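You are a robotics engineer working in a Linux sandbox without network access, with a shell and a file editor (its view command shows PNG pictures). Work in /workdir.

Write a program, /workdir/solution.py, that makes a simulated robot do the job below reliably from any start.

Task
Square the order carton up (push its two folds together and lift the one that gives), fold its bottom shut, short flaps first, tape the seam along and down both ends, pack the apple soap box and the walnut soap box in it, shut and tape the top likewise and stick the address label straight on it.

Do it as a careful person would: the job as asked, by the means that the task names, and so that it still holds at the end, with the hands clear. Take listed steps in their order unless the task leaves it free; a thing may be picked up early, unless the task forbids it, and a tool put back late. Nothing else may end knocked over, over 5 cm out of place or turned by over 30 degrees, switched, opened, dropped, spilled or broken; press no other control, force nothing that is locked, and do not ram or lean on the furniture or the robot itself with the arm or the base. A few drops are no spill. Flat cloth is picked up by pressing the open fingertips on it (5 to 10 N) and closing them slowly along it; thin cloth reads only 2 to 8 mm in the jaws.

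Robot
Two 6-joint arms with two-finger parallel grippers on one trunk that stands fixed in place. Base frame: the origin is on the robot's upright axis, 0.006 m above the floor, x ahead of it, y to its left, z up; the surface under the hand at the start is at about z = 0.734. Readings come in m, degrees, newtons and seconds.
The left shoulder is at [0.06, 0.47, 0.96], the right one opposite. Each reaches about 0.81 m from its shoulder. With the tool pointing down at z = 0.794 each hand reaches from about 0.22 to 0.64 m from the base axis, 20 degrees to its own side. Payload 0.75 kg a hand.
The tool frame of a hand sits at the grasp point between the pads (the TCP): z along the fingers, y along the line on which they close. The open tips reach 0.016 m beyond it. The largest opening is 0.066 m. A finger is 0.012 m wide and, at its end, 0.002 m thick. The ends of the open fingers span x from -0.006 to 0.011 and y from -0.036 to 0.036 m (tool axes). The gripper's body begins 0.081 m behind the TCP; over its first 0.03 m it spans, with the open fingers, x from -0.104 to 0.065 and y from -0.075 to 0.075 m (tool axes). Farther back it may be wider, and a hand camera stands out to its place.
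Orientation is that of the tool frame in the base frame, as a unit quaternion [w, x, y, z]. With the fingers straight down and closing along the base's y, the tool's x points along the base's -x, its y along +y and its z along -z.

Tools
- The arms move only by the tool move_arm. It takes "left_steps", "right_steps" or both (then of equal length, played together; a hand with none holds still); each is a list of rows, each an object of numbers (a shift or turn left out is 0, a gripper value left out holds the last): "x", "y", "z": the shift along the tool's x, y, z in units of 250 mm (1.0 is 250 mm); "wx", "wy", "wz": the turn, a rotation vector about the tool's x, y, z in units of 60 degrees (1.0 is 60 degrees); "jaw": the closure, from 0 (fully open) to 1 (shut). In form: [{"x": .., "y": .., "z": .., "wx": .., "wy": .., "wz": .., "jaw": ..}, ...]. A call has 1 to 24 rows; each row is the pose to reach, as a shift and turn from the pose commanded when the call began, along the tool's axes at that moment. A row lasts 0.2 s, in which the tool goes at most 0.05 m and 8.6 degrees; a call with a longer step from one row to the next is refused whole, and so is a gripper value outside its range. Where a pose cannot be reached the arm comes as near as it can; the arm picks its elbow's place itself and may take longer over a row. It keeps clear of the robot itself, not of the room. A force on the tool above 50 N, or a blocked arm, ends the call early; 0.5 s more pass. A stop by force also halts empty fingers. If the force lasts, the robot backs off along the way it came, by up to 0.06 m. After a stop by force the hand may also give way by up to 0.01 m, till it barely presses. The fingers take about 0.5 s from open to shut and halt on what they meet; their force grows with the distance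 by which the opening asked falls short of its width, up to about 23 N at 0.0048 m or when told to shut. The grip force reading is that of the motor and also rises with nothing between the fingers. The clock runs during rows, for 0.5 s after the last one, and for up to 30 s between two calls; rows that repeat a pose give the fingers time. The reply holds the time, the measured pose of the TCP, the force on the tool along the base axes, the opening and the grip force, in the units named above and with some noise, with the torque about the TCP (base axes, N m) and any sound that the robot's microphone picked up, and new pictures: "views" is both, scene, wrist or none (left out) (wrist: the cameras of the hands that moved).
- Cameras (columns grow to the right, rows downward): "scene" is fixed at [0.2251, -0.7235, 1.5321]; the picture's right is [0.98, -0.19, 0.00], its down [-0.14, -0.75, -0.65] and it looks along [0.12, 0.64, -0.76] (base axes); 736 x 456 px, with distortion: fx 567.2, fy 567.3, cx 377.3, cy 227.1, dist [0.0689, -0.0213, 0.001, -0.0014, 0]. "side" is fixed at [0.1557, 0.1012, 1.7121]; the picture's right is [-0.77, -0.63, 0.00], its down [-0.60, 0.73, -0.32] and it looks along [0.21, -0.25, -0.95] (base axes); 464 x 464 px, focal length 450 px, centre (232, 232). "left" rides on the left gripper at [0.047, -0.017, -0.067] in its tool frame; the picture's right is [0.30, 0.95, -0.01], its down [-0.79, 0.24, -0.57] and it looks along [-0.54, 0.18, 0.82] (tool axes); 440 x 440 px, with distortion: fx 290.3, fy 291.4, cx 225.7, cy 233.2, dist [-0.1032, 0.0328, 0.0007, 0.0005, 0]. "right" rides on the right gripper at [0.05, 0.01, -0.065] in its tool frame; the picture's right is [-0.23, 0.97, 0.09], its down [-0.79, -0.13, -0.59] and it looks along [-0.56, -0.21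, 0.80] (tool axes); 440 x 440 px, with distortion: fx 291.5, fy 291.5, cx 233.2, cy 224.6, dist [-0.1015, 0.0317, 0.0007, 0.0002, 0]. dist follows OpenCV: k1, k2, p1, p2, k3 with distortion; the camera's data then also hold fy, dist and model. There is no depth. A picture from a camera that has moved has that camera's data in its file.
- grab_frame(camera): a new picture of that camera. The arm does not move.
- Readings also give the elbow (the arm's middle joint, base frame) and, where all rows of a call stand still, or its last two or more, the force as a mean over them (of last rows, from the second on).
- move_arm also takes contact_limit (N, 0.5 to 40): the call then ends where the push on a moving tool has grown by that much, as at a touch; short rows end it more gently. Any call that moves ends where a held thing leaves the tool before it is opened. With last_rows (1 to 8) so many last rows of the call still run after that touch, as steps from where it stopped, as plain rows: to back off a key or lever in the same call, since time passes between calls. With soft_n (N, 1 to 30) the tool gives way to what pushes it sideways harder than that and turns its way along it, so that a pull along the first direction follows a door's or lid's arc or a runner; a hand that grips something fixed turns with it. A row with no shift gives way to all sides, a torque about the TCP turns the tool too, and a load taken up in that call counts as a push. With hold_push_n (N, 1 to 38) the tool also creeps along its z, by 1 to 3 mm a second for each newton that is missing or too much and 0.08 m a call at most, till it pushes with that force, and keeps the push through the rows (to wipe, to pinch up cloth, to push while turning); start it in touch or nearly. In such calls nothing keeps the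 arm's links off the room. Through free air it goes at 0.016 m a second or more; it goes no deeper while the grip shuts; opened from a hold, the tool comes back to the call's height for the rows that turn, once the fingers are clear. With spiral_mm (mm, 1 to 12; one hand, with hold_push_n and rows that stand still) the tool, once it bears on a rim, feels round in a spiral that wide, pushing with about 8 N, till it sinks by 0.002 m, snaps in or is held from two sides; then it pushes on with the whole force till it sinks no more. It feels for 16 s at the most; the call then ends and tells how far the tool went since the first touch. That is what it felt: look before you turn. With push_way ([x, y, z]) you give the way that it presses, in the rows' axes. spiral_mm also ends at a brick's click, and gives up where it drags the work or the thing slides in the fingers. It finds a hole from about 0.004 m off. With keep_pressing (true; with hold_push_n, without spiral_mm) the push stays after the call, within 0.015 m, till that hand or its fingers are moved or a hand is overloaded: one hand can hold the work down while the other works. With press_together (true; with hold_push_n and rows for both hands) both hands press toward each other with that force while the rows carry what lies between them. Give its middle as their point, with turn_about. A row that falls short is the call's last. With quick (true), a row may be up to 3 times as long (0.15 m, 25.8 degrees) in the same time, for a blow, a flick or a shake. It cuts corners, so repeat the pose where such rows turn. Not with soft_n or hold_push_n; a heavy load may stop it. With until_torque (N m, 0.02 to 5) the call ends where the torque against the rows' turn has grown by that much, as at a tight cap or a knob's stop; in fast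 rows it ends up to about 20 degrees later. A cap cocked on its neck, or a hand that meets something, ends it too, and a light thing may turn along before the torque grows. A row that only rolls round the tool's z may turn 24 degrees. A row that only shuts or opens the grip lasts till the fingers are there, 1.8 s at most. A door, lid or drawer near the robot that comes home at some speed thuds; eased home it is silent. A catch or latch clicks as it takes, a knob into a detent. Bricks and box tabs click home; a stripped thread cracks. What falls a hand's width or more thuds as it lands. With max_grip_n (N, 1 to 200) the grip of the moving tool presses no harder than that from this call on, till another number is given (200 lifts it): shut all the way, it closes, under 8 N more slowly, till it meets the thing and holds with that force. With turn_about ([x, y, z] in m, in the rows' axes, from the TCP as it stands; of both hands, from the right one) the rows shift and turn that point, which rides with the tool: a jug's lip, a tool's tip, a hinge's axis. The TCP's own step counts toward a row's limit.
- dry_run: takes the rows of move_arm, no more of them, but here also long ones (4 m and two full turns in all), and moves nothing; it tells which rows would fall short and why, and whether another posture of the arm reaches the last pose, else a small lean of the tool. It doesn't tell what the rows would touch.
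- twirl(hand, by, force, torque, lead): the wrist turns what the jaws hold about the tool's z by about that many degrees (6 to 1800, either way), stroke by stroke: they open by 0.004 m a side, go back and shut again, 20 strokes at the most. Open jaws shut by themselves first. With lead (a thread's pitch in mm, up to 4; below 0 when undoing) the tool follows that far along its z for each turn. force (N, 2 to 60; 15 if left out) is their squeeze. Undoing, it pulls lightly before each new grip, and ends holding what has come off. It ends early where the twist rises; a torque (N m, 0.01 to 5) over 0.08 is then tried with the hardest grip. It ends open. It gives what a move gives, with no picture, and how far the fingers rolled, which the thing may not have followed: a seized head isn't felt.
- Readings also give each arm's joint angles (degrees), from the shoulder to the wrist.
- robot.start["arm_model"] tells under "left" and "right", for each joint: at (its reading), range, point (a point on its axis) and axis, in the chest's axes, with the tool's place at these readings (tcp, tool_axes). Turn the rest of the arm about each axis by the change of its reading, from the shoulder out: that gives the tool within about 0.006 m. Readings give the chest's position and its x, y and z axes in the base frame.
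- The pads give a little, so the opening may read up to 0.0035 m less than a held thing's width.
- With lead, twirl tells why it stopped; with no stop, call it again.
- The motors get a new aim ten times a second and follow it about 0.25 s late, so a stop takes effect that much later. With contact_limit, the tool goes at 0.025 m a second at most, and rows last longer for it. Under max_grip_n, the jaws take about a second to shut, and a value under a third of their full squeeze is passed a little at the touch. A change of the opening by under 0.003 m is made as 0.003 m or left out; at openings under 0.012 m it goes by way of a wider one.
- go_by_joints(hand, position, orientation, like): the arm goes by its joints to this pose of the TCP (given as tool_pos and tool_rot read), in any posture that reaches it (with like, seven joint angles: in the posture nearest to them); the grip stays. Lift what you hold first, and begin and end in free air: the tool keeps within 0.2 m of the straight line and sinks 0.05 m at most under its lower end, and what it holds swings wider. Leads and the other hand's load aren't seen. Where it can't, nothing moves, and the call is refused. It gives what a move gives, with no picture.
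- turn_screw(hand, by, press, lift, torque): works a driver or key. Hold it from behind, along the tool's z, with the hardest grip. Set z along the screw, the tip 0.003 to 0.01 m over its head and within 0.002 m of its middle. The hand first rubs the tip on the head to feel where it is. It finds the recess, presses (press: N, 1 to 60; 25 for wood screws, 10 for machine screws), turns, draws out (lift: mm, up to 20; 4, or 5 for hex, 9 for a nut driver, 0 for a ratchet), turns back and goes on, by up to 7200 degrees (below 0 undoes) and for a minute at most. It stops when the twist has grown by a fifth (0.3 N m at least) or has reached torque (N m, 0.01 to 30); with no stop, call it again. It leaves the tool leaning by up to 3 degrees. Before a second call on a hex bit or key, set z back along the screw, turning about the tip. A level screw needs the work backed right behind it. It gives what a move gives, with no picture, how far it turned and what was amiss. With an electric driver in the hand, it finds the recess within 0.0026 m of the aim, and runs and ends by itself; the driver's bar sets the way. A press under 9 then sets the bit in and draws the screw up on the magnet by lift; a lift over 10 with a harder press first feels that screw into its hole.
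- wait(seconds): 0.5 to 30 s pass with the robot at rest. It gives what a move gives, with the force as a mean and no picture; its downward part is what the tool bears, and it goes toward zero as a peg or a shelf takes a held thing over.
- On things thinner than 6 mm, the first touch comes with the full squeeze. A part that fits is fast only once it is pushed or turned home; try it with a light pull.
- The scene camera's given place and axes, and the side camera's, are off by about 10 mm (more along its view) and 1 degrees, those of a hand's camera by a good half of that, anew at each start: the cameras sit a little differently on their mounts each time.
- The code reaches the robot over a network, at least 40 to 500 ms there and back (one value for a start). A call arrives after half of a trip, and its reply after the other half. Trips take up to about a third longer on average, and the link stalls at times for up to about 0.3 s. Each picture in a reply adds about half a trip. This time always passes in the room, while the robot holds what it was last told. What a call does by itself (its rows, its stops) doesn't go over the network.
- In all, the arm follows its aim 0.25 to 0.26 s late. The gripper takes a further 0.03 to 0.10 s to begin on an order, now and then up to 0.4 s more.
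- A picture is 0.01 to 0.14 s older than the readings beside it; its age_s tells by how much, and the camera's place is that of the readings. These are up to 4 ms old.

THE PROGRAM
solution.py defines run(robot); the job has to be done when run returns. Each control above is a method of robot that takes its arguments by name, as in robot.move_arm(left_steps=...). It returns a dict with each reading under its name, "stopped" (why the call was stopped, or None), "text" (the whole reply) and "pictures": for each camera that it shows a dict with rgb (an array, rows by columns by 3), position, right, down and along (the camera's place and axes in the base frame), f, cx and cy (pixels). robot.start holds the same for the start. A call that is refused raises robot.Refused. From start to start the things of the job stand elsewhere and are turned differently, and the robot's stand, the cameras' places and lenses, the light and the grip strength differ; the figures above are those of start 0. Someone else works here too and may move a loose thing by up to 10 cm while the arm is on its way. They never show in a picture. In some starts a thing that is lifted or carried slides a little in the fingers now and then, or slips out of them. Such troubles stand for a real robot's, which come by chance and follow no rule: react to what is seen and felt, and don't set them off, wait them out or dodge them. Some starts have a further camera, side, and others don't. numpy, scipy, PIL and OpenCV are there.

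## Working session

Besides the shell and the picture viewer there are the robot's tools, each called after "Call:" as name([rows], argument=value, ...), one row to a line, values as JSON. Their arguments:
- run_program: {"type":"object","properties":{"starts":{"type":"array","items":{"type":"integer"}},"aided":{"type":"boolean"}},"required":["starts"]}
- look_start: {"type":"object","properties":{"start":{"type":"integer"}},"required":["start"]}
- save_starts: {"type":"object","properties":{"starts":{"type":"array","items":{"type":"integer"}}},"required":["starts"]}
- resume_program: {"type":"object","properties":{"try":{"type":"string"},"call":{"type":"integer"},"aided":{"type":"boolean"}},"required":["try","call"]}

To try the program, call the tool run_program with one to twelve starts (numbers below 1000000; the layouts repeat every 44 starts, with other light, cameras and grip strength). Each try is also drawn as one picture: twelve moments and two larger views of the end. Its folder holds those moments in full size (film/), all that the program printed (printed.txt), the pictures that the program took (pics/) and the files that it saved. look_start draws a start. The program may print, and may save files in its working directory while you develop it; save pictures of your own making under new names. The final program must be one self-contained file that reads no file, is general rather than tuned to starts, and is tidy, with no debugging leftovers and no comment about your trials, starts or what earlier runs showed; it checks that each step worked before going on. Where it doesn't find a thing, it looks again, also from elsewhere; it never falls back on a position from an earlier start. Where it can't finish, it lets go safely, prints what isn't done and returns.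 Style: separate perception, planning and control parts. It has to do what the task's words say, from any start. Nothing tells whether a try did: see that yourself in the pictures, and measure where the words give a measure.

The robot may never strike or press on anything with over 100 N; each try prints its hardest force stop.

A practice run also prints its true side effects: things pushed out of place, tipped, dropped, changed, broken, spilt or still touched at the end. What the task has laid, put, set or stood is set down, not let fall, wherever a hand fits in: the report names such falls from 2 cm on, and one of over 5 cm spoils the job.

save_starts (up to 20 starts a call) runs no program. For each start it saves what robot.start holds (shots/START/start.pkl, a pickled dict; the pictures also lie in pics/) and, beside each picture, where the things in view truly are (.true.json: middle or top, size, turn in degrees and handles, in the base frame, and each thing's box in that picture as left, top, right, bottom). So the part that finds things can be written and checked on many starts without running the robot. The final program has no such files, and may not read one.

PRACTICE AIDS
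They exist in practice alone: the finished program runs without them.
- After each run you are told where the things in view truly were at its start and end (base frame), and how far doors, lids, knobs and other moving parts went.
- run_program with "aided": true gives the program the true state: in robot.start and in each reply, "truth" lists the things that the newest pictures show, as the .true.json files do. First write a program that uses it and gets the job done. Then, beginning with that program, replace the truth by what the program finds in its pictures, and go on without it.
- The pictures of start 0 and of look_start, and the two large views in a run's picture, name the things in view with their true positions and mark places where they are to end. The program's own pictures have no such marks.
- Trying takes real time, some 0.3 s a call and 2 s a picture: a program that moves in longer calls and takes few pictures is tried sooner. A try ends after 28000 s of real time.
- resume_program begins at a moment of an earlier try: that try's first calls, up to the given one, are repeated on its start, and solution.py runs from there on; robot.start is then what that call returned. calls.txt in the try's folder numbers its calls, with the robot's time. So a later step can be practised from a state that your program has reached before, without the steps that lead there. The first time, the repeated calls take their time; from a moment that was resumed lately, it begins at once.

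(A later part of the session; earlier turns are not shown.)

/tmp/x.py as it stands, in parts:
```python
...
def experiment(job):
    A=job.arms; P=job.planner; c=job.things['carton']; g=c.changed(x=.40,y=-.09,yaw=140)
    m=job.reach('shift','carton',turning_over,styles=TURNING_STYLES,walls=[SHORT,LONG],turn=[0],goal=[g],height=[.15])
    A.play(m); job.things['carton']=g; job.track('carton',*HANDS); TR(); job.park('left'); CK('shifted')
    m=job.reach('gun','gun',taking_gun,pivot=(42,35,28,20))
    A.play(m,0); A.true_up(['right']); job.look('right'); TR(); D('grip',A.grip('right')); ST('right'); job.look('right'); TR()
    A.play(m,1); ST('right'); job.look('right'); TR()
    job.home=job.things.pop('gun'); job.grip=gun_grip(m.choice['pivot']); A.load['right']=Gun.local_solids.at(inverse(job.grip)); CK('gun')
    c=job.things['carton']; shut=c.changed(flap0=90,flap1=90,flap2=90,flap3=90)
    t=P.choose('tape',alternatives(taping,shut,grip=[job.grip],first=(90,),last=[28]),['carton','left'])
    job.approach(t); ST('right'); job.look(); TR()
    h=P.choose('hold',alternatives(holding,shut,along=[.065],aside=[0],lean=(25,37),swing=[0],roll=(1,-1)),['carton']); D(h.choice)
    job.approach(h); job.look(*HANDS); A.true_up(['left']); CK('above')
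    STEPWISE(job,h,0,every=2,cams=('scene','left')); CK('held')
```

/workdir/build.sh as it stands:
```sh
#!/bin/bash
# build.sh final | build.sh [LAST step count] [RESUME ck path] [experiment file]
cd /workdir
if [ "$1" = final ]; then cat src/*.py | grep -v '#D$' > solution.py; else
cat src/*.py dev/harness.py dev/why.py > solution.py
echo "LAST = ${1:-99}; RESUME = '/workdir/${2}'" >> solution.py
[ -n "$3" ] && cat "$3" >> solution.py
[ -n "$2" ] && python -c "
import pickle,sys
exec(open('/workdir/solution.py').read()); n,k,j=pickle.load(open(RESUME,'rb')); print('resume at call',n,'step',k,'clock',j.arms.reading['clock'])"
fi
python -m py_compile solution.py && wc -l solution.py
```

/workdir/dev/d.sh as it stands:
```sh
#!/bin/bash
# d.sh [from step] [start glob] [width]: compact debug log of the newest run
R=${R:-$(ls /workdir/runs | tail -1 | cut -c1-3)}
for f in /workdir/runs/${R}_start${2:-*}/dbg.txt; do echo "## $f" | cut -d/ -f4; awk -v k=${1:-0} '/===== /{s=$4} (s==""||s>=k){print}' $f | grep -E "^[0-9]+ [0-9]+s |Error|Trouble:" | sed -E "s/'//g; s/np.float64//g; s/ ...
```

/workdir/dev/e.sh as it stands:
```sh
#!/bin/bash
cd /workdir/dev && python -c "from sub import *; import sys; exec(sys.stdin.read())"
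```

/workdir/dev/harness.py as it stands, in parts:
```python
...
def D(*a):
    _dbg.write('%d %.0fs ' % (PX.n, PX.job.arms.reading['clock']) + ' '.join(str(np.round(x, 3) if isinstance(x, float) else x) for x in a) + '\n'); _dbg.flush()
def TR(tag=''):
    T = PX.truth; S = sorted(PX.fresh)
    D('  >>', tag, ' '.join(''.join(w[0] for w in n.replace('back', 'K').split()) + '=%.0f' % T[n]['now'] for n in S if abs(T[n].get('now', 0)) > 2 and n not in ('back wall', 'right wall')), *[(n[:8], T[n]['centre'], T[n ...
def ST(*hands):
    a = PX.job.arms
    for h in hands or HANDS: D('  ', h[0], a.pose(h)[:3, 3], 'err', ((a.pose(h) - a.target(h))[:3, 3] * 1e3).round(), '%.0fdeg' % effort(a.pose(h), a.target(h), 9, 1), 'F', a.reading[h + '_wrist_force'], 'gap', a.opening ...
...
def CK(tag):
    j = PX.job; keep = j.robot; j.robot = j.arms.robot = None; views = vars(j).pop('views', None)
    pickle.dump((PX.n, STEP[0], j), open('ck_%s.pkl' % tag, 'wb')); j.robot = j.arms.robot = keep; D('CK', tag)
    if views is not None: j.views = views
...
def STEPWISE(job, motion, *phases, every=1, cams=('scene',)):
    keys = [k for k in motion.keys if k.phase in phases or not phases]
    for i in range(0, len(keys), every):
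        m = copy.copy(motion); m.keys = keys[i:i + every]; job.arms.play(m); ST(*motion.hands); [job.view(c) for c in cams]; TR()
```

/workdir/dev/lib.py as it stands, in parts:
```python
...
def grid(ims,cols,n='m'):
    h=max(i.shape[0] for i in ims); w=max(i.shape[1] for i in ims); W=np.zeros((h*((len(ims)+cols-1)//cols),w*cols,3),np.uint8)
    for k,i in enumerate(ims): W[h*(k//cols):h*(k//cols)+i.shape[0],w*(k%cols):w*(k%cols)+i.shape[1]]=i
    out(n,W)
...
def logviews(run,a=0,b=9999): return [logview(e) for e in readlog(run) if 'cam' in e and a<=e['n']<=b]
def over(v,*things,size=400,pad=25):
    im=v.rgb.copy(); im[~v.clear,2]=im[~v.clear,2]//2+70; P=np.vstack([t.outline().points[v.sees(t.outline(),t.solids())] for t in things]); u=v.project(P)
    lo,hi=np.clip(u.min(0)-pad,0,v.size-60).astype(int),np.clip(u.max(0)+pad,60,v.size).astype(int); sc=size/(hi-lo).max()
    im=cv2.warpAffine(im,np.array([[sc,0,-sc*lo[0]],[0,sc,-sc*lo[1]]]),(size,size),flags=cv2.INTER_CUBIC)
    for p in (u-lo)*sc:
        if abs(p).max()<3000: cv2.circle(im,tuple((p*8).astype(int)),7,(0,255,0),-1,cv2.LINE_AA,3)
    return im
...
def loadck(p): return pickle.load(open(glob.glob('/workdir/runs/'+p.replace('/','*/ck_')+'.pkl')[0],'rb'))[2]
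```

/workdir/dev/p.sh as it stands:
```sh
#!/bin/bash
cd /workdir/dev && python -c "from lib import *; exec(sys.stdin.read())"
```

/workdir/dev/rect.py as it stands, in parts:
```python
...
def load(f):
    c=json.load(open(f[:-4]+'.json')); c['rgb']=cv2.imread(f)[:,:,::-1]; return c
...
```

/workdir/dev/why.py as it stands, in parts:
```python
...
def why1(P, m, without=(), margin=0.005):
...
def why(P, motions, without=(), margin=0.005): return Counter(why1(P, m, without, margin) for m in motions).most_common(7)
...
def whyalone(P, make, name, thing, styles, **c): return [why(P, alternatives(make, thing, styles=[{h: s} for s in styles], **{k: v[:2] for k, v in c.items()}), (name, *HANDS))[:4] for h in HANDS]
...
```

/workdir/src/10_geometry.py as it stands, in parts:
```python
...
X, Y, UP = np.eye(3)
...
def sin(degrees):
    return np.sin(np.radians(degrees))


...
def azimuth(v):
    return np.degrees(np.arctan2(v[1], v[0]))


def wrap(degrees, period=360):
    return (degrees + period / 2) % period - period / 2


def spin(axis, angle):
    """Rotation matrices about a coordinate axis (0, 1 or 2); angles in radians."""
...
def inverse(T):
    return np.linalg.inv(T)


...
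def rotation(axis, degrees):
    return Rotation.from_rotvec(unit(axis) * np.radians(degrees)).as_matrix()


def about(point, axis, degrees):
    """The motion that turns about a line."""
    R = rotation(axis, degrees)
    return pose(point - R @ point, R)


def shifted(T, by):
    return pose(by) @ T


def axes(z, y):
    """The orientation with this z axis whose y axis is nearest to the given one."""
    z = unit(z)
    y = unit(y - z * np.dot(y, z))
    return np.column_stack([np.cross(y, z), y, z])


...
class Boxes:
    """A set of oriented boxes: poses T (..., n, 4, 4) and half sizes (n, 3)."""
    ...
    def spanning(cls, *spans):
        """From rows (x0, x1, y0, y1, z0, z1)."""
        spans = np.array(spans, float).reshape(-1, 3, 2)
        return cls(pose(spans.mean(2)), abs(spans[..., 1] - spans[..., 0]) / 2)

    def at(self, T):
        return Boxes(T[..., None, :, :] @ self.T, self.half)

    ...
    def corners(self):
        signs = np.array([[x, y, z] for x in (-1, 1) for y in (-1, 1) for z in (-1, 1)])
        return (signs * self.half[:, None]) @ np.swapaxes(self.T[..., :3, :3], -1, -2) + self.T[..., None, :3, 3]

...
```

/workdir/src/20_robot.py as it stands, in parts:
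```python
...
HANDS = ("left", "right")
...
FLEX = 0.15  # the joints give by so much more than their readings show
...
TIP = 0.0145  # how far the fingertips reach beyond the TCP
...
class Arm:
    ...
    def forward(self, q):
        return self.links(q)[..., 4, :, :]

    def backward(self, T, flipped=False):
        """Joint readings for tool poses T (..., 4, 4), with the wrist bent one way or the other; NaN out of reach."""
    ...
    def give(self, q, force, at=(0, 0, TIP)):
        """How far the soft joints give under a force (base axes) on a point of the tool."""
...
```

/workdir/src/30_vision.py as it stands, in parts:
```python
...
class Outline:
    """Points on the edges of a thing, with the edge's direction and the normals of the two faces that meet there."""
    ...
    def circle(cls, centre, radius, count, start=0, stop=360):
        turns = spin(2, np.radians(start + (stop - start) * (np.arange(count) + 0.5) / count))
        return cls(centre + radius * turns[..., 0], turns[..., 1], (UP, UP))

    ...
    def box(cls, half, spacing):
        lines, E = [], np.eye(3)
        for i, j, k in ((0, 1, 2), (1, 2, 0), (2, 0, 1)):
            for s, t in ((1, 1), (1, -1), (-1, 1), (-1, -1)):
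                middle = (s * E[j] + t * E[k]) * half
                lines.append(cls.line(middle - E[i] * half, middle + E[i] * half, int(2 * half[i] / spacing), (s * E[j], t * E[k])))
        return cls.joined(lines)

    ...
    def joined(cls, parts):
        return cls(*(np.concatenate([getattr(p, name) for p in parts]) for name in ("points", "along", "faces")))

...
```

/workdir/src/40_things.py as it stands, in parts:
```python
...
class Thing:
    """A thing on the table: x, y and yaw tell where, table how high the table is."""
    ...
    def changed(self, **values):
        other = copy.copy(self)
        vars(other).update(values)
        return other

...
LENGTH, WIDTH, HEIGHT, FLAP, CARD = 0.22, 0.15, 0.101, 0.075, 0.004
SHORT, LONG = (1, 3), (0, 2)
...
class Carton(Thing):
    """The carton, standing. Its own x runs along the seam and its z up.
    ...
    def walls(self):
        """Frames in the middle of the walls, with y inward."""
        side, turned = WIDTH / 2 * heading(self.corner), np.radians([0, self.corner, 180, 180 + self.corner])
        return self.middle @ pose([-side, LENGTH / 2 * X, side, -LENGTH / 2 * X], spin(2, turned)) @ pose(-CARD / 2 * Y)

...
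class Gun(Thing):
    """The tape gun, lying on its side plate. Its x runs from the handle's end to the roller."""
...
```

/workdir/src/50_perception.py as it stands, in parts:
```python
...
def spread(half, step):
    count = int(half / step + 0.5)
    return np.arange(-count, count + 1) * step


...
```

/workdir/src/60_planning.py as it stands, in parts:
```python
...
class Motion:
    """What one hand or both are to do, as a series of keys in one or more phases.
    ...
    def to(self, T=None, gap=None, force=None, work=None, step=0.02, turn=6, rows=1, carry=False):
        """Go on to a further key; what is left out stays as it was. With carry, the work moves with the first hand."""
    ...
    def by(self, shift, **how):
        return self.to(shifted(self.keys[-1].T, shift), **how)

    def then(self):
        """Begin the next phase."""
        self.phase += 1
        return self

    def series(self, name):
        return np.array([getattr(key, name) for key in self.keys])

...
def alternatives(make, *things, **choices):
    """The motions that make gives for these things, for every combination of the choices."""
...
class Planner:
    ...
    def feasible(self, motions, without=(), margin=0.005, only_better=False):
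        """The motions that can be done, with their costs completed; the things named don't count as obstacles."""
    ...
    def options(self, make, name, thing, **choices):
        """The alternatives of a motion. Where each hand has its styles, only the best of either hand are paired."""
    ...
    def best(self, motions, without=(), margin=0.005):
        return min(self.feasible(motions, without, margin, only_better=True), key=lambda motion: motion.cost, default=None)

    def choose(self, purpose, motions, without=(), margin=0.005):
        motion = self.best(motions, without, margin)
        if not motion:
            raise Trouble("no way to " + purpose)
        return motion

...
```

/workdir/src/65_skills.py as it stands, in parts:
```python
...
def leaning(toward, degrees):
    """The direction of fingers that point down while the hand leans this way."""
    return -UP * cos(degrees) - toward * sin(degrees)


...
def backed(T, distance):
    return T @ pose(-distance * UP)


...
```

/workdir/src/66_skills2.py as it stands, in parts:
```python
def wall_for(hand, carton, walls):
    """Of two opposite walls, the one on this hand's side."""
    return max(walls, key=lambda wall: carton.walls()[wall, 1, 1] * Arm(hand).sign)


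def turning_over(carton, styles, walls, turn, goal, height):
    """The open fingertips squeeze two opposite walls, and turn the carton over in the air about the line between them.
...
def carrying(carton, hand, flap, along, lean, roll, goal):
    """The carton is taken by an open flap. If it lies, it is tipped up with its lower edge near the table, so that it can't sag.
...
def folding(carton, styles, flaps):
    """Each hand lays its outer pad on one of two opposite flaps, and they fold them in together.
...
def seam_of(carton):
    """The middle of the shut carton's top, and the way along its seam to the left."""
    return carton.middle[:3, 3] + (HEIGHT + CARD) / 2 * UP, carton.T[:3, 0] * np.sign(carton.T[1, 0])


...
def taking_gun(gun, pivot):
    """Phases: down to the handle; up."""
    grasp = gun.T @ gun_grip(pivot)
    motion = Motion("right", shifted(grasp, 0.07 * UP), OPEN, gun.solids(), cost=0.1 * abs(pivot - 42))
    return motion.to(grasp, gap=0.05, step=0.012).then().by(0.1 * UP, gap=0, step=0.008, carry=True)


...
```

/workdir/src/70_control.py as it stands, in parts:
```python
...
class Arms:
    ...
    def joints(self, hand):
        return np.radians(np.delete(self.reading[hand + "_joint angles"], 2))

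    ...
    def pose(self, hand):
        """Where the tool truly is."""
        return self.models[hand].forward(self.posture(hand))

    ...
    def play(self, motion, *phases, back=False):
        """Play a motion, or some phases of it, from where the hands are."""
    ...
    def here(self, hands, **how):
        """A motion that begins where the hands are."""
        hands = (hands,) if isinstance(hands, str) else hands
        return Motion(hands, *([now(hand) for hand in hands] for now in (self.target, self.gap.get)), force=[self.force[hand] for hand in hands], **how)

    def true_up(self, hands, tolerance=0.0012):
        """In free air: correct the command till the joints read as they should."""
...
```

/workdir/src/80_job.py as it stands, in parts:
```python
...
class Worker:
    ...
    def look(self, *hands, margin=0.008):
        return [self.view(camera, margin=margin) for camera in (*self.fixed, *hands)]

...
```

```bash
cd /workdir && dev/e.sh <<'EOF'
cut(66,'def turning_over(','def folding(','''def handling(carton, styles, turn, goal):
    """The open fingertips squeeze the end walls, lift the carton, turn it over about the line between them and set it down.

    A hand's style is the slant of the line through its two fingertips, and its tilt about that line at the start and
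    at the end. Phases: squeeze; lift; turn and set down; off.
    """
    middle, place, yaw = carton.middle[:3, 3], goal.middle[:3, 3], wrap(goal.yaw - carton.yaw, 180)
    axis, solids, grips = seam_of(carton)[1], carton.solids(), []
    for hand, (slant, *tilts) in styles.items():
        wall = carton.walls()[wall_for(hand, carton, SHORT)]
        raised = (0.1 + carton.table - middle[2]).clip(0, 0.018) * UP + (0.1 + goal.table - place[2]).clip(0, 0.014) * UP @ rotation(axis, turn)
        grips.append((shifted(wall, raised) @ pose(-0.004 * Y, spin(1, np.radians(slant)) @ axes(Y, X)), tilts))

    def key(part, above=0.0, clear=0.0):
        moved = pose(part * (place - middle)) @ about(middle, UP, part * yaw) @ about(middle, axis, part * turn)
        moved = shifted(moved, (carton.table + above - solids.at(moved).corners()[..., 2].min()) * UP)
        T = [moved @ backed(grip, clear) @ pose(R=spin(1, np.radians(np.interp(part, (0, 1), tilts)))) @ pose(-TIP * UP) for grip, tilts in grips]
        return dict(T=T, force=[(moved @ grip)[:3, 2] * (0 if clear else 13) for grip, _ in grips], work=solids.at(moved))

    cost = goal.cost + sum((first ** 2 + last ** 2 + (first - last) ** 2) / 4000 + 0.3 * abs(sin(slant)) for slant, first, last in styles.values())
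    motion = Motion(styles, gap=0.056, **key(0, clear=0.03), cost=cost)
    motion.to(**key(0, clear=0.003), step=0.01).to(**key(0), rows=6).to(rows=2).then().to(**key(0, 0.025), step=0.005).then()
    for part in np.linspace(0, 1, abs(turn) // 15 + 2)[1:]:
        motion.to(**key(part, 0.025), step=0.01, turn=4)
    motion.to(**key(1, 0.001), step=0.004).then()
    return motion.to(**key(1, 0.001, 0.002), rows=6).to(**key(1, 0.001, 0.025), step=0.012)


HANDLING_STYLES = [(slant, first, last) for slant in (0, 40, 140, 180, 220, 320) for first in spread(36, 18) for last in spread(36, 18)]


''')
sub(66,"pose((-0.027, -0.0175, 0.029)","pose((-0.038, -0.0175, 0.03)")
sub(66,"OPEN, gun.solids(), cost=0.1","OPEN, gun.solids()[1:], cost=0.1")
EOF
dev/p.sh <<'EOF'
j=loadck('054/long'); P=j.planner; c=j.things['carton']
for pv in (42,35,28,20): print(pv,why(P,[taking_gun(j.things['gun'],pv)],['gun']))
def tr(tag,c,g,turn):
    t=time.time(); k=dict(styles=HANDLING_STYLES,turn=[turn],goal=[g])
    m=P.best(P.options(handling,'carton',c,**k),['carton']); t=time.time()-t; print(tag,turn,'%.1fs'%t,(round(m.cost,2),[np.array(s) for s in m.choice['styles'].values()]) if m else whyalone(P,handling,'carton',c,**k))
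tr('shift',c,c.changed(x=.40,y=-.09,yaw=140),0)
S=Carton(.39,-.09,135,c.table); SH=S.changed(flap0=90,flap1=90,flap2=90,flap3=90)
tr('stand',loadck('051/3').things['carton'],S,90)
for t in 180,-180:
  for az in 135,115,95: tr('flip %d'%az,SH,S.changed(below=90,yaw=az),t)
tr('shift',S.changed(below=90,yaw=100),S.changed(below=90),0)
EOF
```

```text
42 [('ok', 1)]
35 [('ok', 1)]
28 [('ok', 1)]
20 [('ok', 1)]
shift 0 0.5s [[('l j3 p2', 26), ('l j3 p1', 15), ('l fore-stand p2', 13), ('l j3 p0', 10)], [('r reach p2', 90), ('r reach p3', 28), ('r j1 p3', 14), ('r j1 p0', 6)]]
stand 90 0.8s (np.float64(2.78), [array([140,  18,  18]), array([320,   0, -18])])
flip 135 180 0.4s [[('l j5 p2', 29), ('l fore-stand p2', 23), ('l j3 p2', 15), ('l j4 p3', 12)], [('r reach p0', 90), ('r reach p2', 36), ('r j1 p2', 8), ('r j1 p3', 6)]]
flip 115 180 0.4s [[('l j3 p2', 37), ('l j5 p2', 36), ('l j5 p3', 13), ('l j4 p3', 13)], [('r reach p0', 90), ('r j1 p0', 23), ('r j5 p2', 12), ('r reach p2', 8)]]
flip 95 180 0.4s [[('l j5 p2', 38), ('jump', 28), ('l j3 p2', 24), ('l j1 p2', 20)], [('r reach p0', 90), ('r j1 p0', 24), ('r j1 p2', 9), ('r j5 p2', 7)]]
flip 135 -180 0.4s [[('l fore-stand p2', 29), ('l j5 p2', 26), ('l j3 p2', 19), ('l j1 p2', 14)], [('r reach p0', 90), ('r reach p2', 48), ('r reach p3', 8), ('r j1 p3', 2)]]
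flip 115 -180 0.4s [[('l j5 p2', 38), ('l j3 p2', 29), ('l j1 p2', 13), ('l j4 p3', 12)], [('r reach p0', 90), ('r j5 p2', 17), ('r j1 p3', 12), ('r j1 p0', 10)]]
flip 95 -180 0.4s [[('l j3 p2', 37), ('l j5 p2', 22), ('l j1 p2', 16), ('l d405-stand p0', 15)], [('r reach p0', 90), ('r j1 p0', 20), ('r j5 p2', 18), ('r j1 p2', 12)]]
shift 0 0.5s (np.float64(3.16), [array([140,  18,  36]), array([320, -18, -36])])
```

```bash
cd /workdir && dev/e.sh <<'EOF'
cut(66,'def handling(','def folding(','''def handling(carton, styles, turn, goal):
    """The open fingertips squeeze the end walls, lift the carton, turn it over about the line between them and set it down.

    A hand's style is the slant of the line through its two fingertips, and its tilt about that line at the start and
    at the end; while the carton turns over, the hands face each other. Phases: squeeze; lift; turn and set down; off.
    """
    middle, place, axis, solids, grips = carton.middle[:3, 3], goal.middle[:3, 3], seam_of(carton)[1], carton.solids(), []
    raised = (0.1 + carton.table - middle[2]).clip(0, 0.018) * UP + (0.1 + goal.table - place[2]).clip(0, 0.014) * UP @ rotation(axis, turn)
    for hand, (slant, *tilts) in styles.items():
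        wall = shifted(carton.walls()[wall_for(hand, carton, SHORT)], raised)
        grips.append((wall @ pose(-0.004 * Y, spin(1, np.radians(slant)) @ axes(Y, X)), tilts))
    yaws = np.array([azimuth(axis), azimuth(seam_of(goal)[1])])

    def key(stage, above=0.0, clear=0.0):
        def now(ends, meanwhile):
            return np.interp(stage, (0, 1, 2, 3), np.insert(ends, 1, meanwhile)) if turn else np.interp(stage, (0, 3), ends)

        turned_over = about(middle, UP, now(yaws, yaws.clip(85, 105)) - yaws[0]) @ about(middle, axis, np.clip(stage - 1, 0, 1) * turn)
        lift = carton.table + above - solids.at(turned_over).corners()[..., 2].min()
        moved = shifted(turned_over, stage / 3 * (place - middle) * [1, 1, 0] + lift * UP)
        T = [moved @ backed(backed(grip, clear) @ pose(R=spin(1, np.radians(now(tilts, [0, 0])))), TIP) for grip, tilts in grips]
        return dict(T=T, force=[(moved @ grip)[:3, 2] * (0 if clear else 13) for grip, _ in grips], work=solids.at(moved))

    cost = goal.cost + sum((first ** 2 + last ** 2) / 3000 + 0.3 * abs(sin(slant)) for slant, first, last in styles.values())
    motion = Motion(styles, gap=0.056, **key(0, clear=0.03), cost=cost)
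    motion.to(**key(0, clear=0.003), step=0.01).to(**key(0), rows=6).to(rows=2).then().to(**key(0, 0.025), step=0.005).then()
    for stage in (0.5, *np.linspace(1, 2, abs(turn) // 20 + 2), 2.5, 3):
        motion.to(**key(stage, 0.025), step=0.01, turn=4)
    motion.to(**key(3, 0.001), step=0.004).then()
    return motion.to(**key(3, 0.001, 0.002), rows=6).to(**key(3, 0.001, 0.025), step=0.012)


HANDLING_STYLES = list(product((0, 40, 140, 180, 220, 320), spread(36, 18), spread(36, 18)))


''')
EOF
cat > /tmp/t.py <<'EOF'
j=loadck('054/long'); P=j.planner; c=j.things['carton']
def tr(tag,c,g,turn):
    t=time.time(); k=dict(styles=HANDLING_STYLES,turn=[turn],goal=[g])
    m=P.best(P.options(handling,'carton',c,**k),['carton']); t=time.time()-t; print(tag,turn,'%.1fs'%t,(round(m.cost,2),[np.array(s) for s in m.choice['styles'].values()]) if m else whyalone(P,handling,'carton',c,**k))
tr('shift',c,c.changed(x=.39,y=-.09,yaw=135),0)
S=Carton(.39,-.09,135,c.table); SH=S.changed(flap0=90,flap1=90,flap2=90,flap3=90)
tr('stand',loadck('051/3').things['carton'],S,90)
for t in 180,-180:
  for az in 135,115,95: tr('flip %d'%az,SH,S.changed(below=90,yaw=az),t)
tr('shift',S.changed(below=90,yaw=100),S.changed(below=90),0)
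EOF
dev/p.sh < /tmp/t.py
```

```text
shift 0 0.7s (np.float64(2.01), [array([180,  18,  36]), array([180,   0,  36])])
stand 90 0.9s (np.float64(2.15), [array([140,  18,  36]), array([320,  18, -36])])
flip 135 180 0.5s [[('l j5 p2', 37), ('l j3 p2', 30), ('jump', 21), ('l j1 p2', 15)], [('r reach p0', 90), ('r reach p2', 24), ('r reach p3', 12), ('r j1 p3', 12)]]
flip 115 180 0.5s [[('l j3 p2', 35), ('l j5 p2', 28), ('l j4 p3', 20), ('jump', 17)], [('r reach p0', 90), ('r j1 p0', 23), ('r j5 p2', 15), ('r j1 p3', 9)]]
flip 95 180 0.5s [[('l j3 p2', 41), ('l j5 p2', 28), ('l j1 p2', 20), ('l d405-feeder p2', 16)], [('r reach p0', 90), ('r j1 p0', 28), ('r d405-table p2', 8), ('r j1 p2', 6)]]
flip 135 -180 0.5s [[('l j5 p2', 44), ('l j3 p2', 37), ('l j1 p2', 15), ('l j4 p3', 12)], [('r reach p0', 90), ('r reach p2', 24), ('r reach p3', 12), ('r j1 p3', 12)]]
flip 115 -180 0.5s [[('l j5 p2', 38), ('l j3 p2', 38), ('l j4 p3', 18), ('l d405-stand p0', 13)], [('r reach p0', 90), ('r j1 p0', 26), ('r j5 p2', 12), ('r j1 p3', 9)]]
flip 95 -180 0.5s [[('l j3 p2', 30), ('jump', 28), ('l j1 p2', 19), ('l d405-stand p0', 10)], [('r reach p0', 90), ('r j5 p2', 28), ('r j1 p0', 19), ('r j1 p2', 6)]]
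shift 0 0.7s (np.float64(3.03), [array([140,   0,  36]), array([140,  18,  36])])
```

```bash
cd /workdir && dev/p.sh <<'EOF'
j=loadck('054/long'); P=j.planner; c=j.things['carton']
S=Carton(.39,-.09,135,c.table); SH=S.changed(flap0=90,flap1=90,flap2=90,flap3=90)
def part(m,ph): m.keys=[k for k in m.keys if k.phase in ph]; return m
for h in HANDS:
  for tag,g,ph in (('start',S.changed(below=90),(0,1)),('end135',S.changed(below=90),(3,)),('end110',S.changed(below=90,yaw=110,y=-.05),(3,))):
    o=[]
    for sl in (0,40,140,180,220,320):
      for t in spread(36,18):
        m=part(handling(SH,{h:(sl,t,t)},180,g),ph)
        if why1(P,m,('carton',*HANDS))=='ok': o.append('%d/%d:%s'%(sl,t,','.join('%.0f'%v for v in np.degrees(m.q[0][1,3:]))))
    print(h,tag,*o)
  for turn in 180,-180:
    for g in S.changed(below=90),S.changed(below=90,yaw=110,y=-.05):
      print('  ',turn,g.yaw,[tuple(map(int,m.choice['styles'][h])) for m in P.feasible(alternatives(handling,SH,styles=[{h:s} for s in HANDLING_STYLES],turn=[turn],goal=[g]),('carton',*HANDS))])
EOF
```

```text
left start 140/36:-20,-33,53 180/36:62,-25,-50
left end135
left end110 0/18:-31,-62,2 0/36:-41,-33,16 40/36:17,-48,-57 140/-36:100,52,72 180/-36:139,30,16 220/-36:17,-48,123 320/18:129,65,-132 320/36:100,52,-108
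   180 135 []
   180 110 []
   -180 135 []
   -180 110 []
right start 0/-36:43,98,61 140/18:63,99,-165 140/36:-119,-78,11 180/36:43,98,-119 320/-36:61,79,11 320/-18:63,99,15
right end135 0/36:42,99,-121 140/-36:60,79,8 180/-36:42,99,59 320/36:-120,-78,8
right end110 0/18:69,81,-138 0/36:57,68,-128 40/18:63,93,-93 40/36:48,96,-83 140/-36:90,57,-10 180/-36:57,68,52 220/-36:48,96,97 320/18:-98,-76,-7 320/36:-90,-57,-10
   180 135 [(0, -36, 36)]
   180 110 [(0, -36, 18), (0, -36, 36)]
   -180 135 [(0, -36, 36)]
   -180 110 [(0, -36, 18), (0, -36, 36)]
```

```bash
cd /workdir && dev/p.sh <<'EOF'
j=loadck('054/long'); P=j.planner; c=j.things['carton']
S=Carton(.39,-.09,135,c.table); SH=S.changed(flap0=90,flap1=90,flap2=90,flap3=90)
g=S.changed(below=90,yaw=105,y=-.06)
for st in (140,36,-36),(180,36,-36):
  for turn in 180,-180:
    m=handling(SH,{'left':st},turn,g); print(st,turn,why1(P,m,('carton',*HANDS)))
    q=np.degrees(j.arms.models['left'].backward(m.series('T')[:,0],True))[4:-2:2]; print(q[:,[1,3,4,5]].T.round())
EOF
```

```text
(140, 36, -36) 180 l d405-table p2
[[  23.   39.   33.   38.   41.   40.   47.   36.]
 [ -23.  -35.  -35.  -33.  -33.  -35.  -36.  -91.]
 [ -29.  -74.  -72.  -75.  -77.  -77.  -80.  -55.]
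 [  56.   47.   84.  118.  153. -171. -136.  -95.]]
(140, 36, -36) -180 l d405-table p2
[[  23.   39.   34.   39.   42.   41.   47.   36.]
 [ -23.  -35.  -37.  -38.  -38.  -37.  -36.  -91.]
 [ -29.  -74.  -71.  -74.  -76.  -76.  -80.  -55.]
 [  56.   47.   14.  -24.  -61.  -97. -136.  -95.]]
(180, 36, -36) 180 l j5 p2
[[  22.   26.   39.   33.   38.   41.   40.   47.   26.]
 [  71.   -3.  -35.  -35.  -33.  -33.  -35.  -36.  -62.]
 [ -24.  -45.  -74.  -72.  -75.  -77.  -77.  -80.  -29.]
 [ -60.   -3.    7.   44.   78.  113.  149. -176. -146.]]
(180, 36, -36) -180 l j5 p2
[[  22.   26.   39.   34.   39.   42.   41.   47.   26.]
 [  71.   -3.  -35.  -37.  -38.  -38.  -37.  -36.  -62.]
 [ -24.  -45.  -74.  -71.  -74.  -76.  -76.  -80.  -29.]
 [ -60.   -3.    7.  -26.  -64. -101. -137. -176. -146.]]
```

```bash
cd /workdir && dev/e.sh <<'EOF'
sub(66,"def handling(carton, styles, turn, goal):","def handling(carton, styles, turn, goal, height):")
sub(66,"    def key(stage, above=0.0, clear=0.0):","    def key(stage, above=0.0, clear=0.0, high=0.0):")
sub(66,"lift = carton.table + above - solids.at(turned_over).corners()[..., 2].min()","lift = carton.table + max(above - solids.at(turned_over).corners()[..., 2].min(), high - middle[2])")
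sub(66,"motion.to(**key(stage, 0.025), step=0.01, turn=4)\n    motion.to(","motion.to(**key(stage, 0.025, high=height), step=0.01, turn=4)\n    motion.to(**key(3, 0.02), step=0.01).to(")
sub(66,"def folding(",'''def carrying(carton, hand, flap, lean, roll, goal):
    """Phases: down over an upright flap; with the carton hanging by it to the goal; off."""
    grasp = carton.solids().T[4 + flap] @ pose((FLAP / 2 - 0.015) * UP, axes(leaning(X, lean), roll * Y))
    there = goal.T @ inverse(carton.T) @ grasp
    motion = Motion(hand, shifted(grasp, 0.055 * UP), 0.035, carton.solids(), cost=goal.cost + 0.01 * abs(lean) + 0.5 * (flap % 2))
    motion.to(grasp, step=0.012).then().by(0.025 * UP, gap=0, step=0.005, carry=True)
    motion.to(shifted(there, 0.025 * UP), step=0.01, turn=3, carry=True).to(there, step=0.005, carry=True)
    return motion.then().by(0.055 * UP, gap=0.035)


def folding(''')
EOF
sed -i 's/goal=\[g\])/goal=[g],height=(.15,.21))/' /tmp/t.py; dev/p.sh < /tmp/t.py | cut -c1-200
sed -i "s/g=c.changed(x=.40,y=-.09,yaw=140)/g=c.changed(x=.39,y=-.095,yaw=136)/; s/turning_over,styles=TURNING_STYLES,walls=\[SHORT,LONG\]/handling,styles=HANDLING_STYLES/" /tmp/x.py; ./build.sh 0 runs/054_start3/ck_long.pkl /tmp/x.py
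```

```text
shift 0 1.5s (np.float64(2.01), [array([180,  18,  36]), array([180,   0,  36])])
stand 90 2.0s (np.float64(1.94), [array([140,  18,  36]), array([320,  18, -36])])
flip 135 180 1.1s [[('l j3 p2', 84), ('l j5 p2', 80), ('l j1 p2', 42), ('jump', 18)], [('r reach p0', 180), ('r reach p2', 48), ('r reach p3', 24), ('r j1 p3', 24)]]
flip 115 180 2.2s (np.float64(3.37), [array([140,  36, -36]), array([180,  36, -36])])
flip 95 180 1.1s [[('l j5 p2', 69), ('l j3 p2', 62), ('l j1 p2', 49), ('jump', 36)], [('r reach p0', 180), ('r j1 p0', 52), ('r j5 p2', 32), ('r j1 p2', 12)]]
flip 135 -180 1.1s [[('l j3 p2', 84), ('l j5 p2', 73), ('l j1 p2', 45), ('l fore-stand p2', 20)], [('r reach p0', 180), ('r reach p2', 48), ('r reach p3', 24), ('r j1 p3', 24)]]
flip 115 -180 2.1s (np.float64(2.86), [array([140,  36, -36]), array([  0, -36,  18])])
flip 95 -180 2.2s (np.float64(3.37), [array([180,  36, -36]), array([  0, -36,  18])])
shift 0 1.5s (np.float64(3.03), [array([140,   0,  36]), array([140,  18,  36])])
resume at call 244 step 3 clock 342.4
1952 solution.py
```

Call:
resume_program(try="054_start3", call=244, aided=true)

```text
start 3: the program ran to its end; ended at 417 s after 66 calls; force stops 0; side effects: order box back bottom is still touched; order box front bottom is still touched; order gun is still touched; picture: runs/055_start3/film.png
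truly, at the start (base frame, m): order carton middle [0.403, -0.085, 0.739], turned -82.0 degrees; apple soap box middle [0.366, 0.352, 0.752], turned -157.0 degrees; order carton inside top [0.359, -0.091, 0.816], turned -82.0 degrees; walnut soap box middle [0.364, 0.217, 0.752], turned 119.0 degrees; address label middle [0.533, 0.14, 0.813], turned -75.0 degrees; order carton left bottom flap middle [0.314, -0.062, 0.746], turned to 0.0 degrees (shut 90.0, open 0.0); order carton left wall middle [0.398, -0.05, 0.746], turned to 2.0 degrees (shut 90.0, open 0.0); order carton front bottom flap middle [0.316, -0.098, 0.739], turned to 0.0 degrees (shut 90.0, open 0.0); order carton left top flap middle [0.482, -0.038, 0.746], turned to 0.0 degrees (shut 90.0, open 0.0); order carton front top flap middle [0.491, -0.072, 0.739], turned to 0.0 degrees (shut 90.0, open 0.0); order carton back bottom flap middle [0.337, -0.246, 0.748], turned to 0.0 degrees (shut 90.0, open 0.0); order carton back wall middle [0.425, -0.233, 0.748], turned to 178.0 degrees (shut 90.0, open 0.0); label feeder middle [0.558, 0.146, 0.775], turned -75.0 degrees; order carton right bottom flap middle [0.346, -0.28, 0.742], turned to -0.0 degrees (shut 90.0, open 0.0); order carton right wall middle [0.43, -0.268, 0.742], turned to 2.0 degrees (shut 90.0, open 0.0); order carton back top flap middle [0.513, -0.22, 0.748], turned to 0.0 degrees (shut 90.0, open 0.0)
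truly, at the end (base frame, m): order carton middle [0.329, -0.151, 0.864], turned -43.0 degrees; apple soap box middle [0.366, 0.352, 0.752], turned -157.0 degrees; order carton inside top [0.381, -0.095, 0.909], turned -43.0 degrees; walnut soap box middle [0.54, 0.317, 0.752], turned 119.0 degrees; address label middle [0.533, 0.14, 0.813], turned -75.0 degrees; order carton left bottom flap middle [0.329, -0.048, 0.909], turned to 92.0 degrees (shut 90.0, open 0.0); red tape gun middle [0.532, -0.237, 0.989], turned 178.0 degrees; order carton left wall middle [0.302, -0.021, 0.864], turned to 87.5 degrees (shut 90.0, open 0.0); order carton front bottom flap middle [0.355, -0.124, 0.914], turned to 90.4 degrees (shut 90.0, open 0.0); order carton back bottom flap middle [0.412, -0.072, 0.914], turned to 90.4 degrees (shut 90.0, open 0.0); order carton back wall middle [0.439, -0.044, 0.864], turned to 92.5 degrees (shut 90.0, open 0.0); order carton right bottom flap middle [0.438, -0.147, 0.909], turned to 92.9 degrees (shut 90.0, open 0.0); order carton left top flap middle [0.303, -0.021, 0.779], turned to 0.9 degrees (shut 90.0, open 0.0); order carton right wall middle [0.465, -0.174, 0.864], turned to 87.5 degrees (shut 90.0, open 0.0); order carton front top flap middle [0.331, -0.15, 0.775], turned to 3.8 degrees (shut 90.0, open 0.0); order carton back top flap middle [0.439, -0.043, 0.775], turned to -1.3 degrees (shut 90.0, open 0.0)
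truly, parts that move: order carton left bottom flap turns from 90 (shut) to 0 (open) degrees: 0 at the start, 0 to 155.3 on the way, 92 at the end; order carton left wall turns from 90 (shut) to 0 (open) degrees: 2 at the start, 2 to 91.6 on the way, 87.5 at the end; order carton front bottom flap turns from 90 (shut) to 0 (open) degrees: 0 at the start, 0 to 90.4 on the way, 90.4 at the end; order carton left top flap turns from 90 (shut) to 0 (open) degrees: 0 at the start, 0 to 1 on the way, 0.9 at the end; order carton front top flap turns from 90 (shut) to 0 (open) degrees: 0 at the start, -2.3 to 3.8 on the way, 3.8 at the end; order carton back bottom flap turns from 90 (shut) to 0 (open) degrees: 0 at the start, 0 to 90.4 on the way, 90.4 at the end; order carton back wall turns from 90 (shut) to 0 (open) degrees: 178 at the start, 88.4 to 178 on the way, 92.5 at the end; order carton right bottom flap turns from 90 (shut) to 0 (open) degrees: -0 at the start, -0 to 156.4 on the way, 92.9 at the end
clock 416 calls 310 cpu 6
```

```bash
cd /workdir && dev/d.sh
```

```text
055_start3
244 343s shift {styles:{left:(180 np.int64(18) np.int64(36)) right:(180 np.int64(0) np.int64(36))} turn:0 height:.15} 2.072
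250 352s see carton {x:.371 y:-.061 yaw:121.0 corner:88.1 f0:53.5 f1:91.4 f2:54.9 f3:91.0} agr [(.72 363) (.71 285) (.59 71) (.46 62)] res .67 err [-1. -2. -.] -1.0
258 365s see carton {x:.386 y:-.096 yaw:136.5 corner:87.7 f0:53.4 f1:91.9 f2:54.3 f3:91.2} agr [(.74 271) (.77 293) (.44 66) (.54 70)] res .74 err [-2. 1. -.] -.5
258 365s >> Kbf=52 fbf=52 lbf=92 lw=87 rbf=93 (order ca [.333 -.151 .864] -43.0 90) (red tape [.504 -.495 .766] 11.0 0)
260 371s CK shifted
260 371s gun {pivot:42} .467
264 377s see gun {x:.506 y:-.495 yaw:15.5} agr [(.8 19) (.7 94) (.26 109)] res .95 err [2. . 1.] 4.5
264 377s gun {pivot:42} .099
268 379s see gun {x:.504 y:-.493 yaw:12.4} agr [(.86 20) (.79 116) (.4 108)] res .81 err [-. 2. 1.] 1.4
268 379s gun {pivot:42} .095
272 381s see gun {x:.505 y:-.491 yaw:10.4} agr [(.73 20) (.76 112) (.25 109)] res .80 err [1. 4. 1.] -.6
281 387s >> fbf=52 rbf=93 (order ca [.333 -.151 .864] -43.0 90) (red tape [.504 -.495 .766] 11.0 0)
282 390s grip .022
282 390s r [ .47 -.516 .769] err [-1. -1. 1.] 1deg F [2.0 -.2 3.5] gap .022
285 390s >> fbf=52 rbf=93 (order ca [.333 -.151 .864] -43.0 90) (red tape [.504 -.493 .767] 10.0 0)
286 394s r [ .466 -.515 .861] err [-5. . -7.] 1deg F [1.8 -.5 -8.2] gap .022
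289 394s >> fbf=52 rbf=93 (order ca [.333 -.151 .864] -43.0 90) (red tape [.499 -.491 .858] 10.0 1)
289 394s CK gun
291 403s r [ .522 -.225 1.029] err [ -2. 1. -11.] 2deg F [1.3 .8 -9.1] gap .022
293 403s >> Kbf=52 fbf=52 lbf=92 lw=87 rbf=93 (order ca [.333 -.151 .864] -43.0 90) (red tape [.533 -.237 .989] -179.0 89)
293 403s {along:.065 aside:0 lean:25 swing:0 roll:1}
301 410s CK above
302 412s l [ .334 -.046 .976] err [-1. 1. 4.] 0deg F [.7 -1.6 3.2] gap .066
304 412s >> Kbf=52 fbf=52 lbf=92 lw=87 rbf=93 (order ca [.333 -.151 .864] -43.0 90) (red tape [.533 -.237 .989] 178.0 89)
305 414s l [ .332 -.044 .939] err [-2. 4. -9.] 2deg F [1.7 -1.9 13.2] gap .039
307 414s >> Kbf=90 fbf=90 lbf=92 lw=88 rbf=93 (order ca [.331 -.149 .864] -43.0 90) (red tape [.533 -.237 .989] 178.0 89)
308 416s l [ .329 -.047 .94 ] err [-5. -. 7.] 1deg F [2.6 -4.7 33.5] gap .035
310 416s >> Kbf=90 fbf=90 ftf=4 lbf=92 lw=88 rbf=93 (order ca [.329 -.151 .864] -43.0 90) (red tape [.532 -.237 .989] 178.0 89)
310 416s CK held
```

```bash
cd /workdir && dev/p.sh <<'EOF'
V=logviews('055',270,310); j=loadck('055/held'); ims=[]
class G(Gun):
    T=None
for v in V:
    if v.n in (270,271,272): ims.append(over(v,j.home,size=400))
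    if v.n in (281,): ims.append(cv2.resize(v.rgb,(400,400)))
    if 296<=v.n<=300 :
        g=G(0,0,0,0); g.T=j.arms.models['right'].forward(v.joints['right'])@inverse(j.grip)
        try: ims.append(over(v,g,size=400,pad=50))
        except: ims.append(cv2.resize(v.rgb,(400,400)))
grid(ims,4)
EOF
```

```text
(no output)
```

View /workdir/pics/m.png

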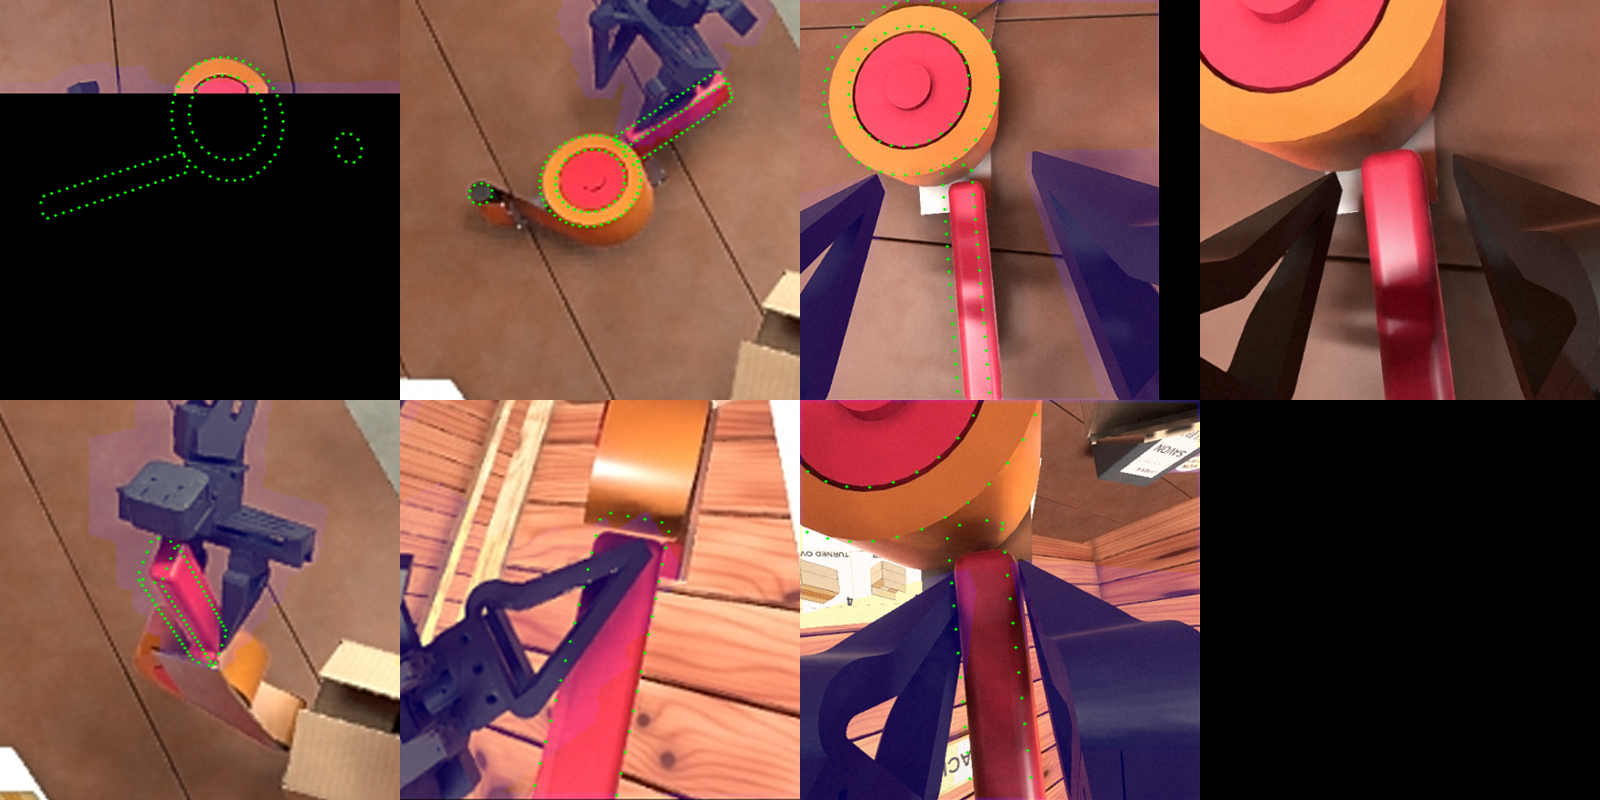

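```bash
cd /workdir && dev/e.sh <<'EOF'
sub(70,'''        self.sense = dict''','''        self.weight = dict.fromkeys(HANDS, 0.0)
        self.sense = dict''')
sub(70,'''    def posture(self, hand):
        """The joint readings, less what the joints give unseen under load."""
        return self.joints(hand) - FLEX * self.models[hand].give(self.joints(hand), self.force[hand])
''','''    def give(self, hand, q, force):
        """How far the joints give when the hand bears its load and pushes with this force."""
        if not len(self.load[hand].half):
            return self.models[hand].give(q, force)
        middle, end = self.load[hand].T[[0, -1], :3, 3]
        return self.models[hand].give(q, self.weight[hand] * UP, middle) + self.models[hand].give(q, force, end)

    def posture(self, hand):
        """The joint readings, less what the joints give unseen under load."""
        return self.joints(hand) - FLEX * self.give(hand, self.joints(hand), self.force[hand])
''')
sub(70,"(1 + FLEX) * model.give(q, force)","(1 + FLEX) * self.give(hand, q, force)")
sub(70,"# what is carried, in the tool's frame","# what is carried, in the tool's frame, from its heavy middle to its working end")
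cut(40,"    local_solids = Boxes.spanning((-0.152","    local_outline = Outline.joined([Outline.circle",'''    handle = Boxes.spanning((-0.152, -0.012, -0.0265, -0.0085, 0.013, 0.046))
    local_solids = (Boxes(pose((0.038, 0.0075, 0.027), spin(2, np.radians([0, 60, 120]))), np.array([(0.047, 0.027, 0.027)] * 3))
                    + handle + Boxes.spanning((0.11, 0.152, -0.06, -0.022, 0, 0.053)))
''')
sub(40,'''Outline.circle((0.141, -0.05, 0.056), 0.0125, 10),
                                    Outline.box(local_solids.half[0], 0.007).at(local_solids.T[0])])''','''Outline.circle((0.141, -0.05, 0.056), 0.0125, 10), Outline.box(handle.half[0], 0.007).at(handle.T[0])])''')
sub(66,"gun.solids()[1:]","gun.solids()[:3]")
sub(66,"+ 0.004 * UP, axes(leaning(out, lean), roll * np.cross","+ 0.007 * UP, axes(leaning(out, lean), roll * np.cross")
sub(66,"(10 if aside else 16)","(10 if aside else 13)")
sub(60,"    def route(",'''    def keeping_clear(self, zone):
        """A planner that also avoids a swept space."""
        other = copy.copy(self)
        boxes = Boxes(zone.T.reshape(-1, 4, 4), np.tile(zone.half, (len(zone.T), 1)))
        other.things = dict(self.things, zone=Thing(0, 0, 0, 0).changed(local_solids=boxes))
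        return other

    def route(''')
EOF
cat > /tmp/x.py <<'EOF'
SHOW.append('red tape gun')
def plans(job):
    A=job.arms; P=job.planner; A.weight={'left':0,'right':3.5}; A.load['right']=Gun.local_solids.at(inverse(job.grip))
    c=job.things['carton']; shut=c.changed(flap0=90,flap1=90,flap2=90,flap3=90)
    t=P.choose('tape',alternatives(taping,shut,grip=[job.grip],first=(90,),last=[28]),['carton','left'])
    Z=P.keeping_clear(A.models['right'].boxes(t.q[0],.022,load=A.load['right']))
    h2=Z.choose('aside',alternatives(holding,shut,along=[0,.03,.06],aside=[.06],lean=(30,40),swing=[70,90,110],roll=(1,-1)),['carton','right'],0); D(h2.choice)
    return shut,t,h2
def experiment(job):
    A=job.arms; job.things['carton']=job.things['carton'].changed(x=.384,y=-.0975,yaw=137)
    shut,t,h2=plans(job)
    A.play(Motion('right',t.keys[0].T,0)); ST('right'); A.true_up(['right']); ST('right')
    C=('scene','side','left')
    STEPWISE(job,t,0,every=2,cams=C); STEPWISE(job,t,1,every=2,cams=C); CK('half')
    A.play(A.here('left').to(force=0,rows=3).by(.04*UP)); job.look('left'); TR()
    A.play(h2,0); job.look('left'); TR(); CK('aside')
    STEPWISE(job,t,2,every=2,cams=C); CK('down')
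    STEPWISE(job,t,3,4,every=1,cams=C)
EOF
./build.sh 0 runs/055_start3/ck_held.pkl /tmp/x.py; dev/p.sh <<'EOF'
SHOW=[]; exec(open('/tmp/x.py').read()); j=loadck('055/held'); s,t,h=plans(j); print(np.degrees(j.arms.goal['left']).round(), np.degrees(h.q[0][0]).round())
EOF
```

```text
resume at call 310 step 3 clock 416.4
1969 solution.py
{'along': 0.06, 'aside': 0.06, 'lean': 40, 'swing': 90, 'roll': -1}
[ 67.  34.  69. -15.  54.  24.] [44. 49. 40. 37. 90. 87.]
```

```bash
cd /workdir && sed -i "s/    A.play(h2,0);/    job.things['carton']=shut; job.approach(h2); A.true_up(['left']); A.play(h2,0);/" /tmp/x.py && ./build.sh 0 runs/055_start3/ck_held.pkl /tmp/x.py
```

```text
resume at call 310 step 3 clock 416.4
1969 solution.py
```

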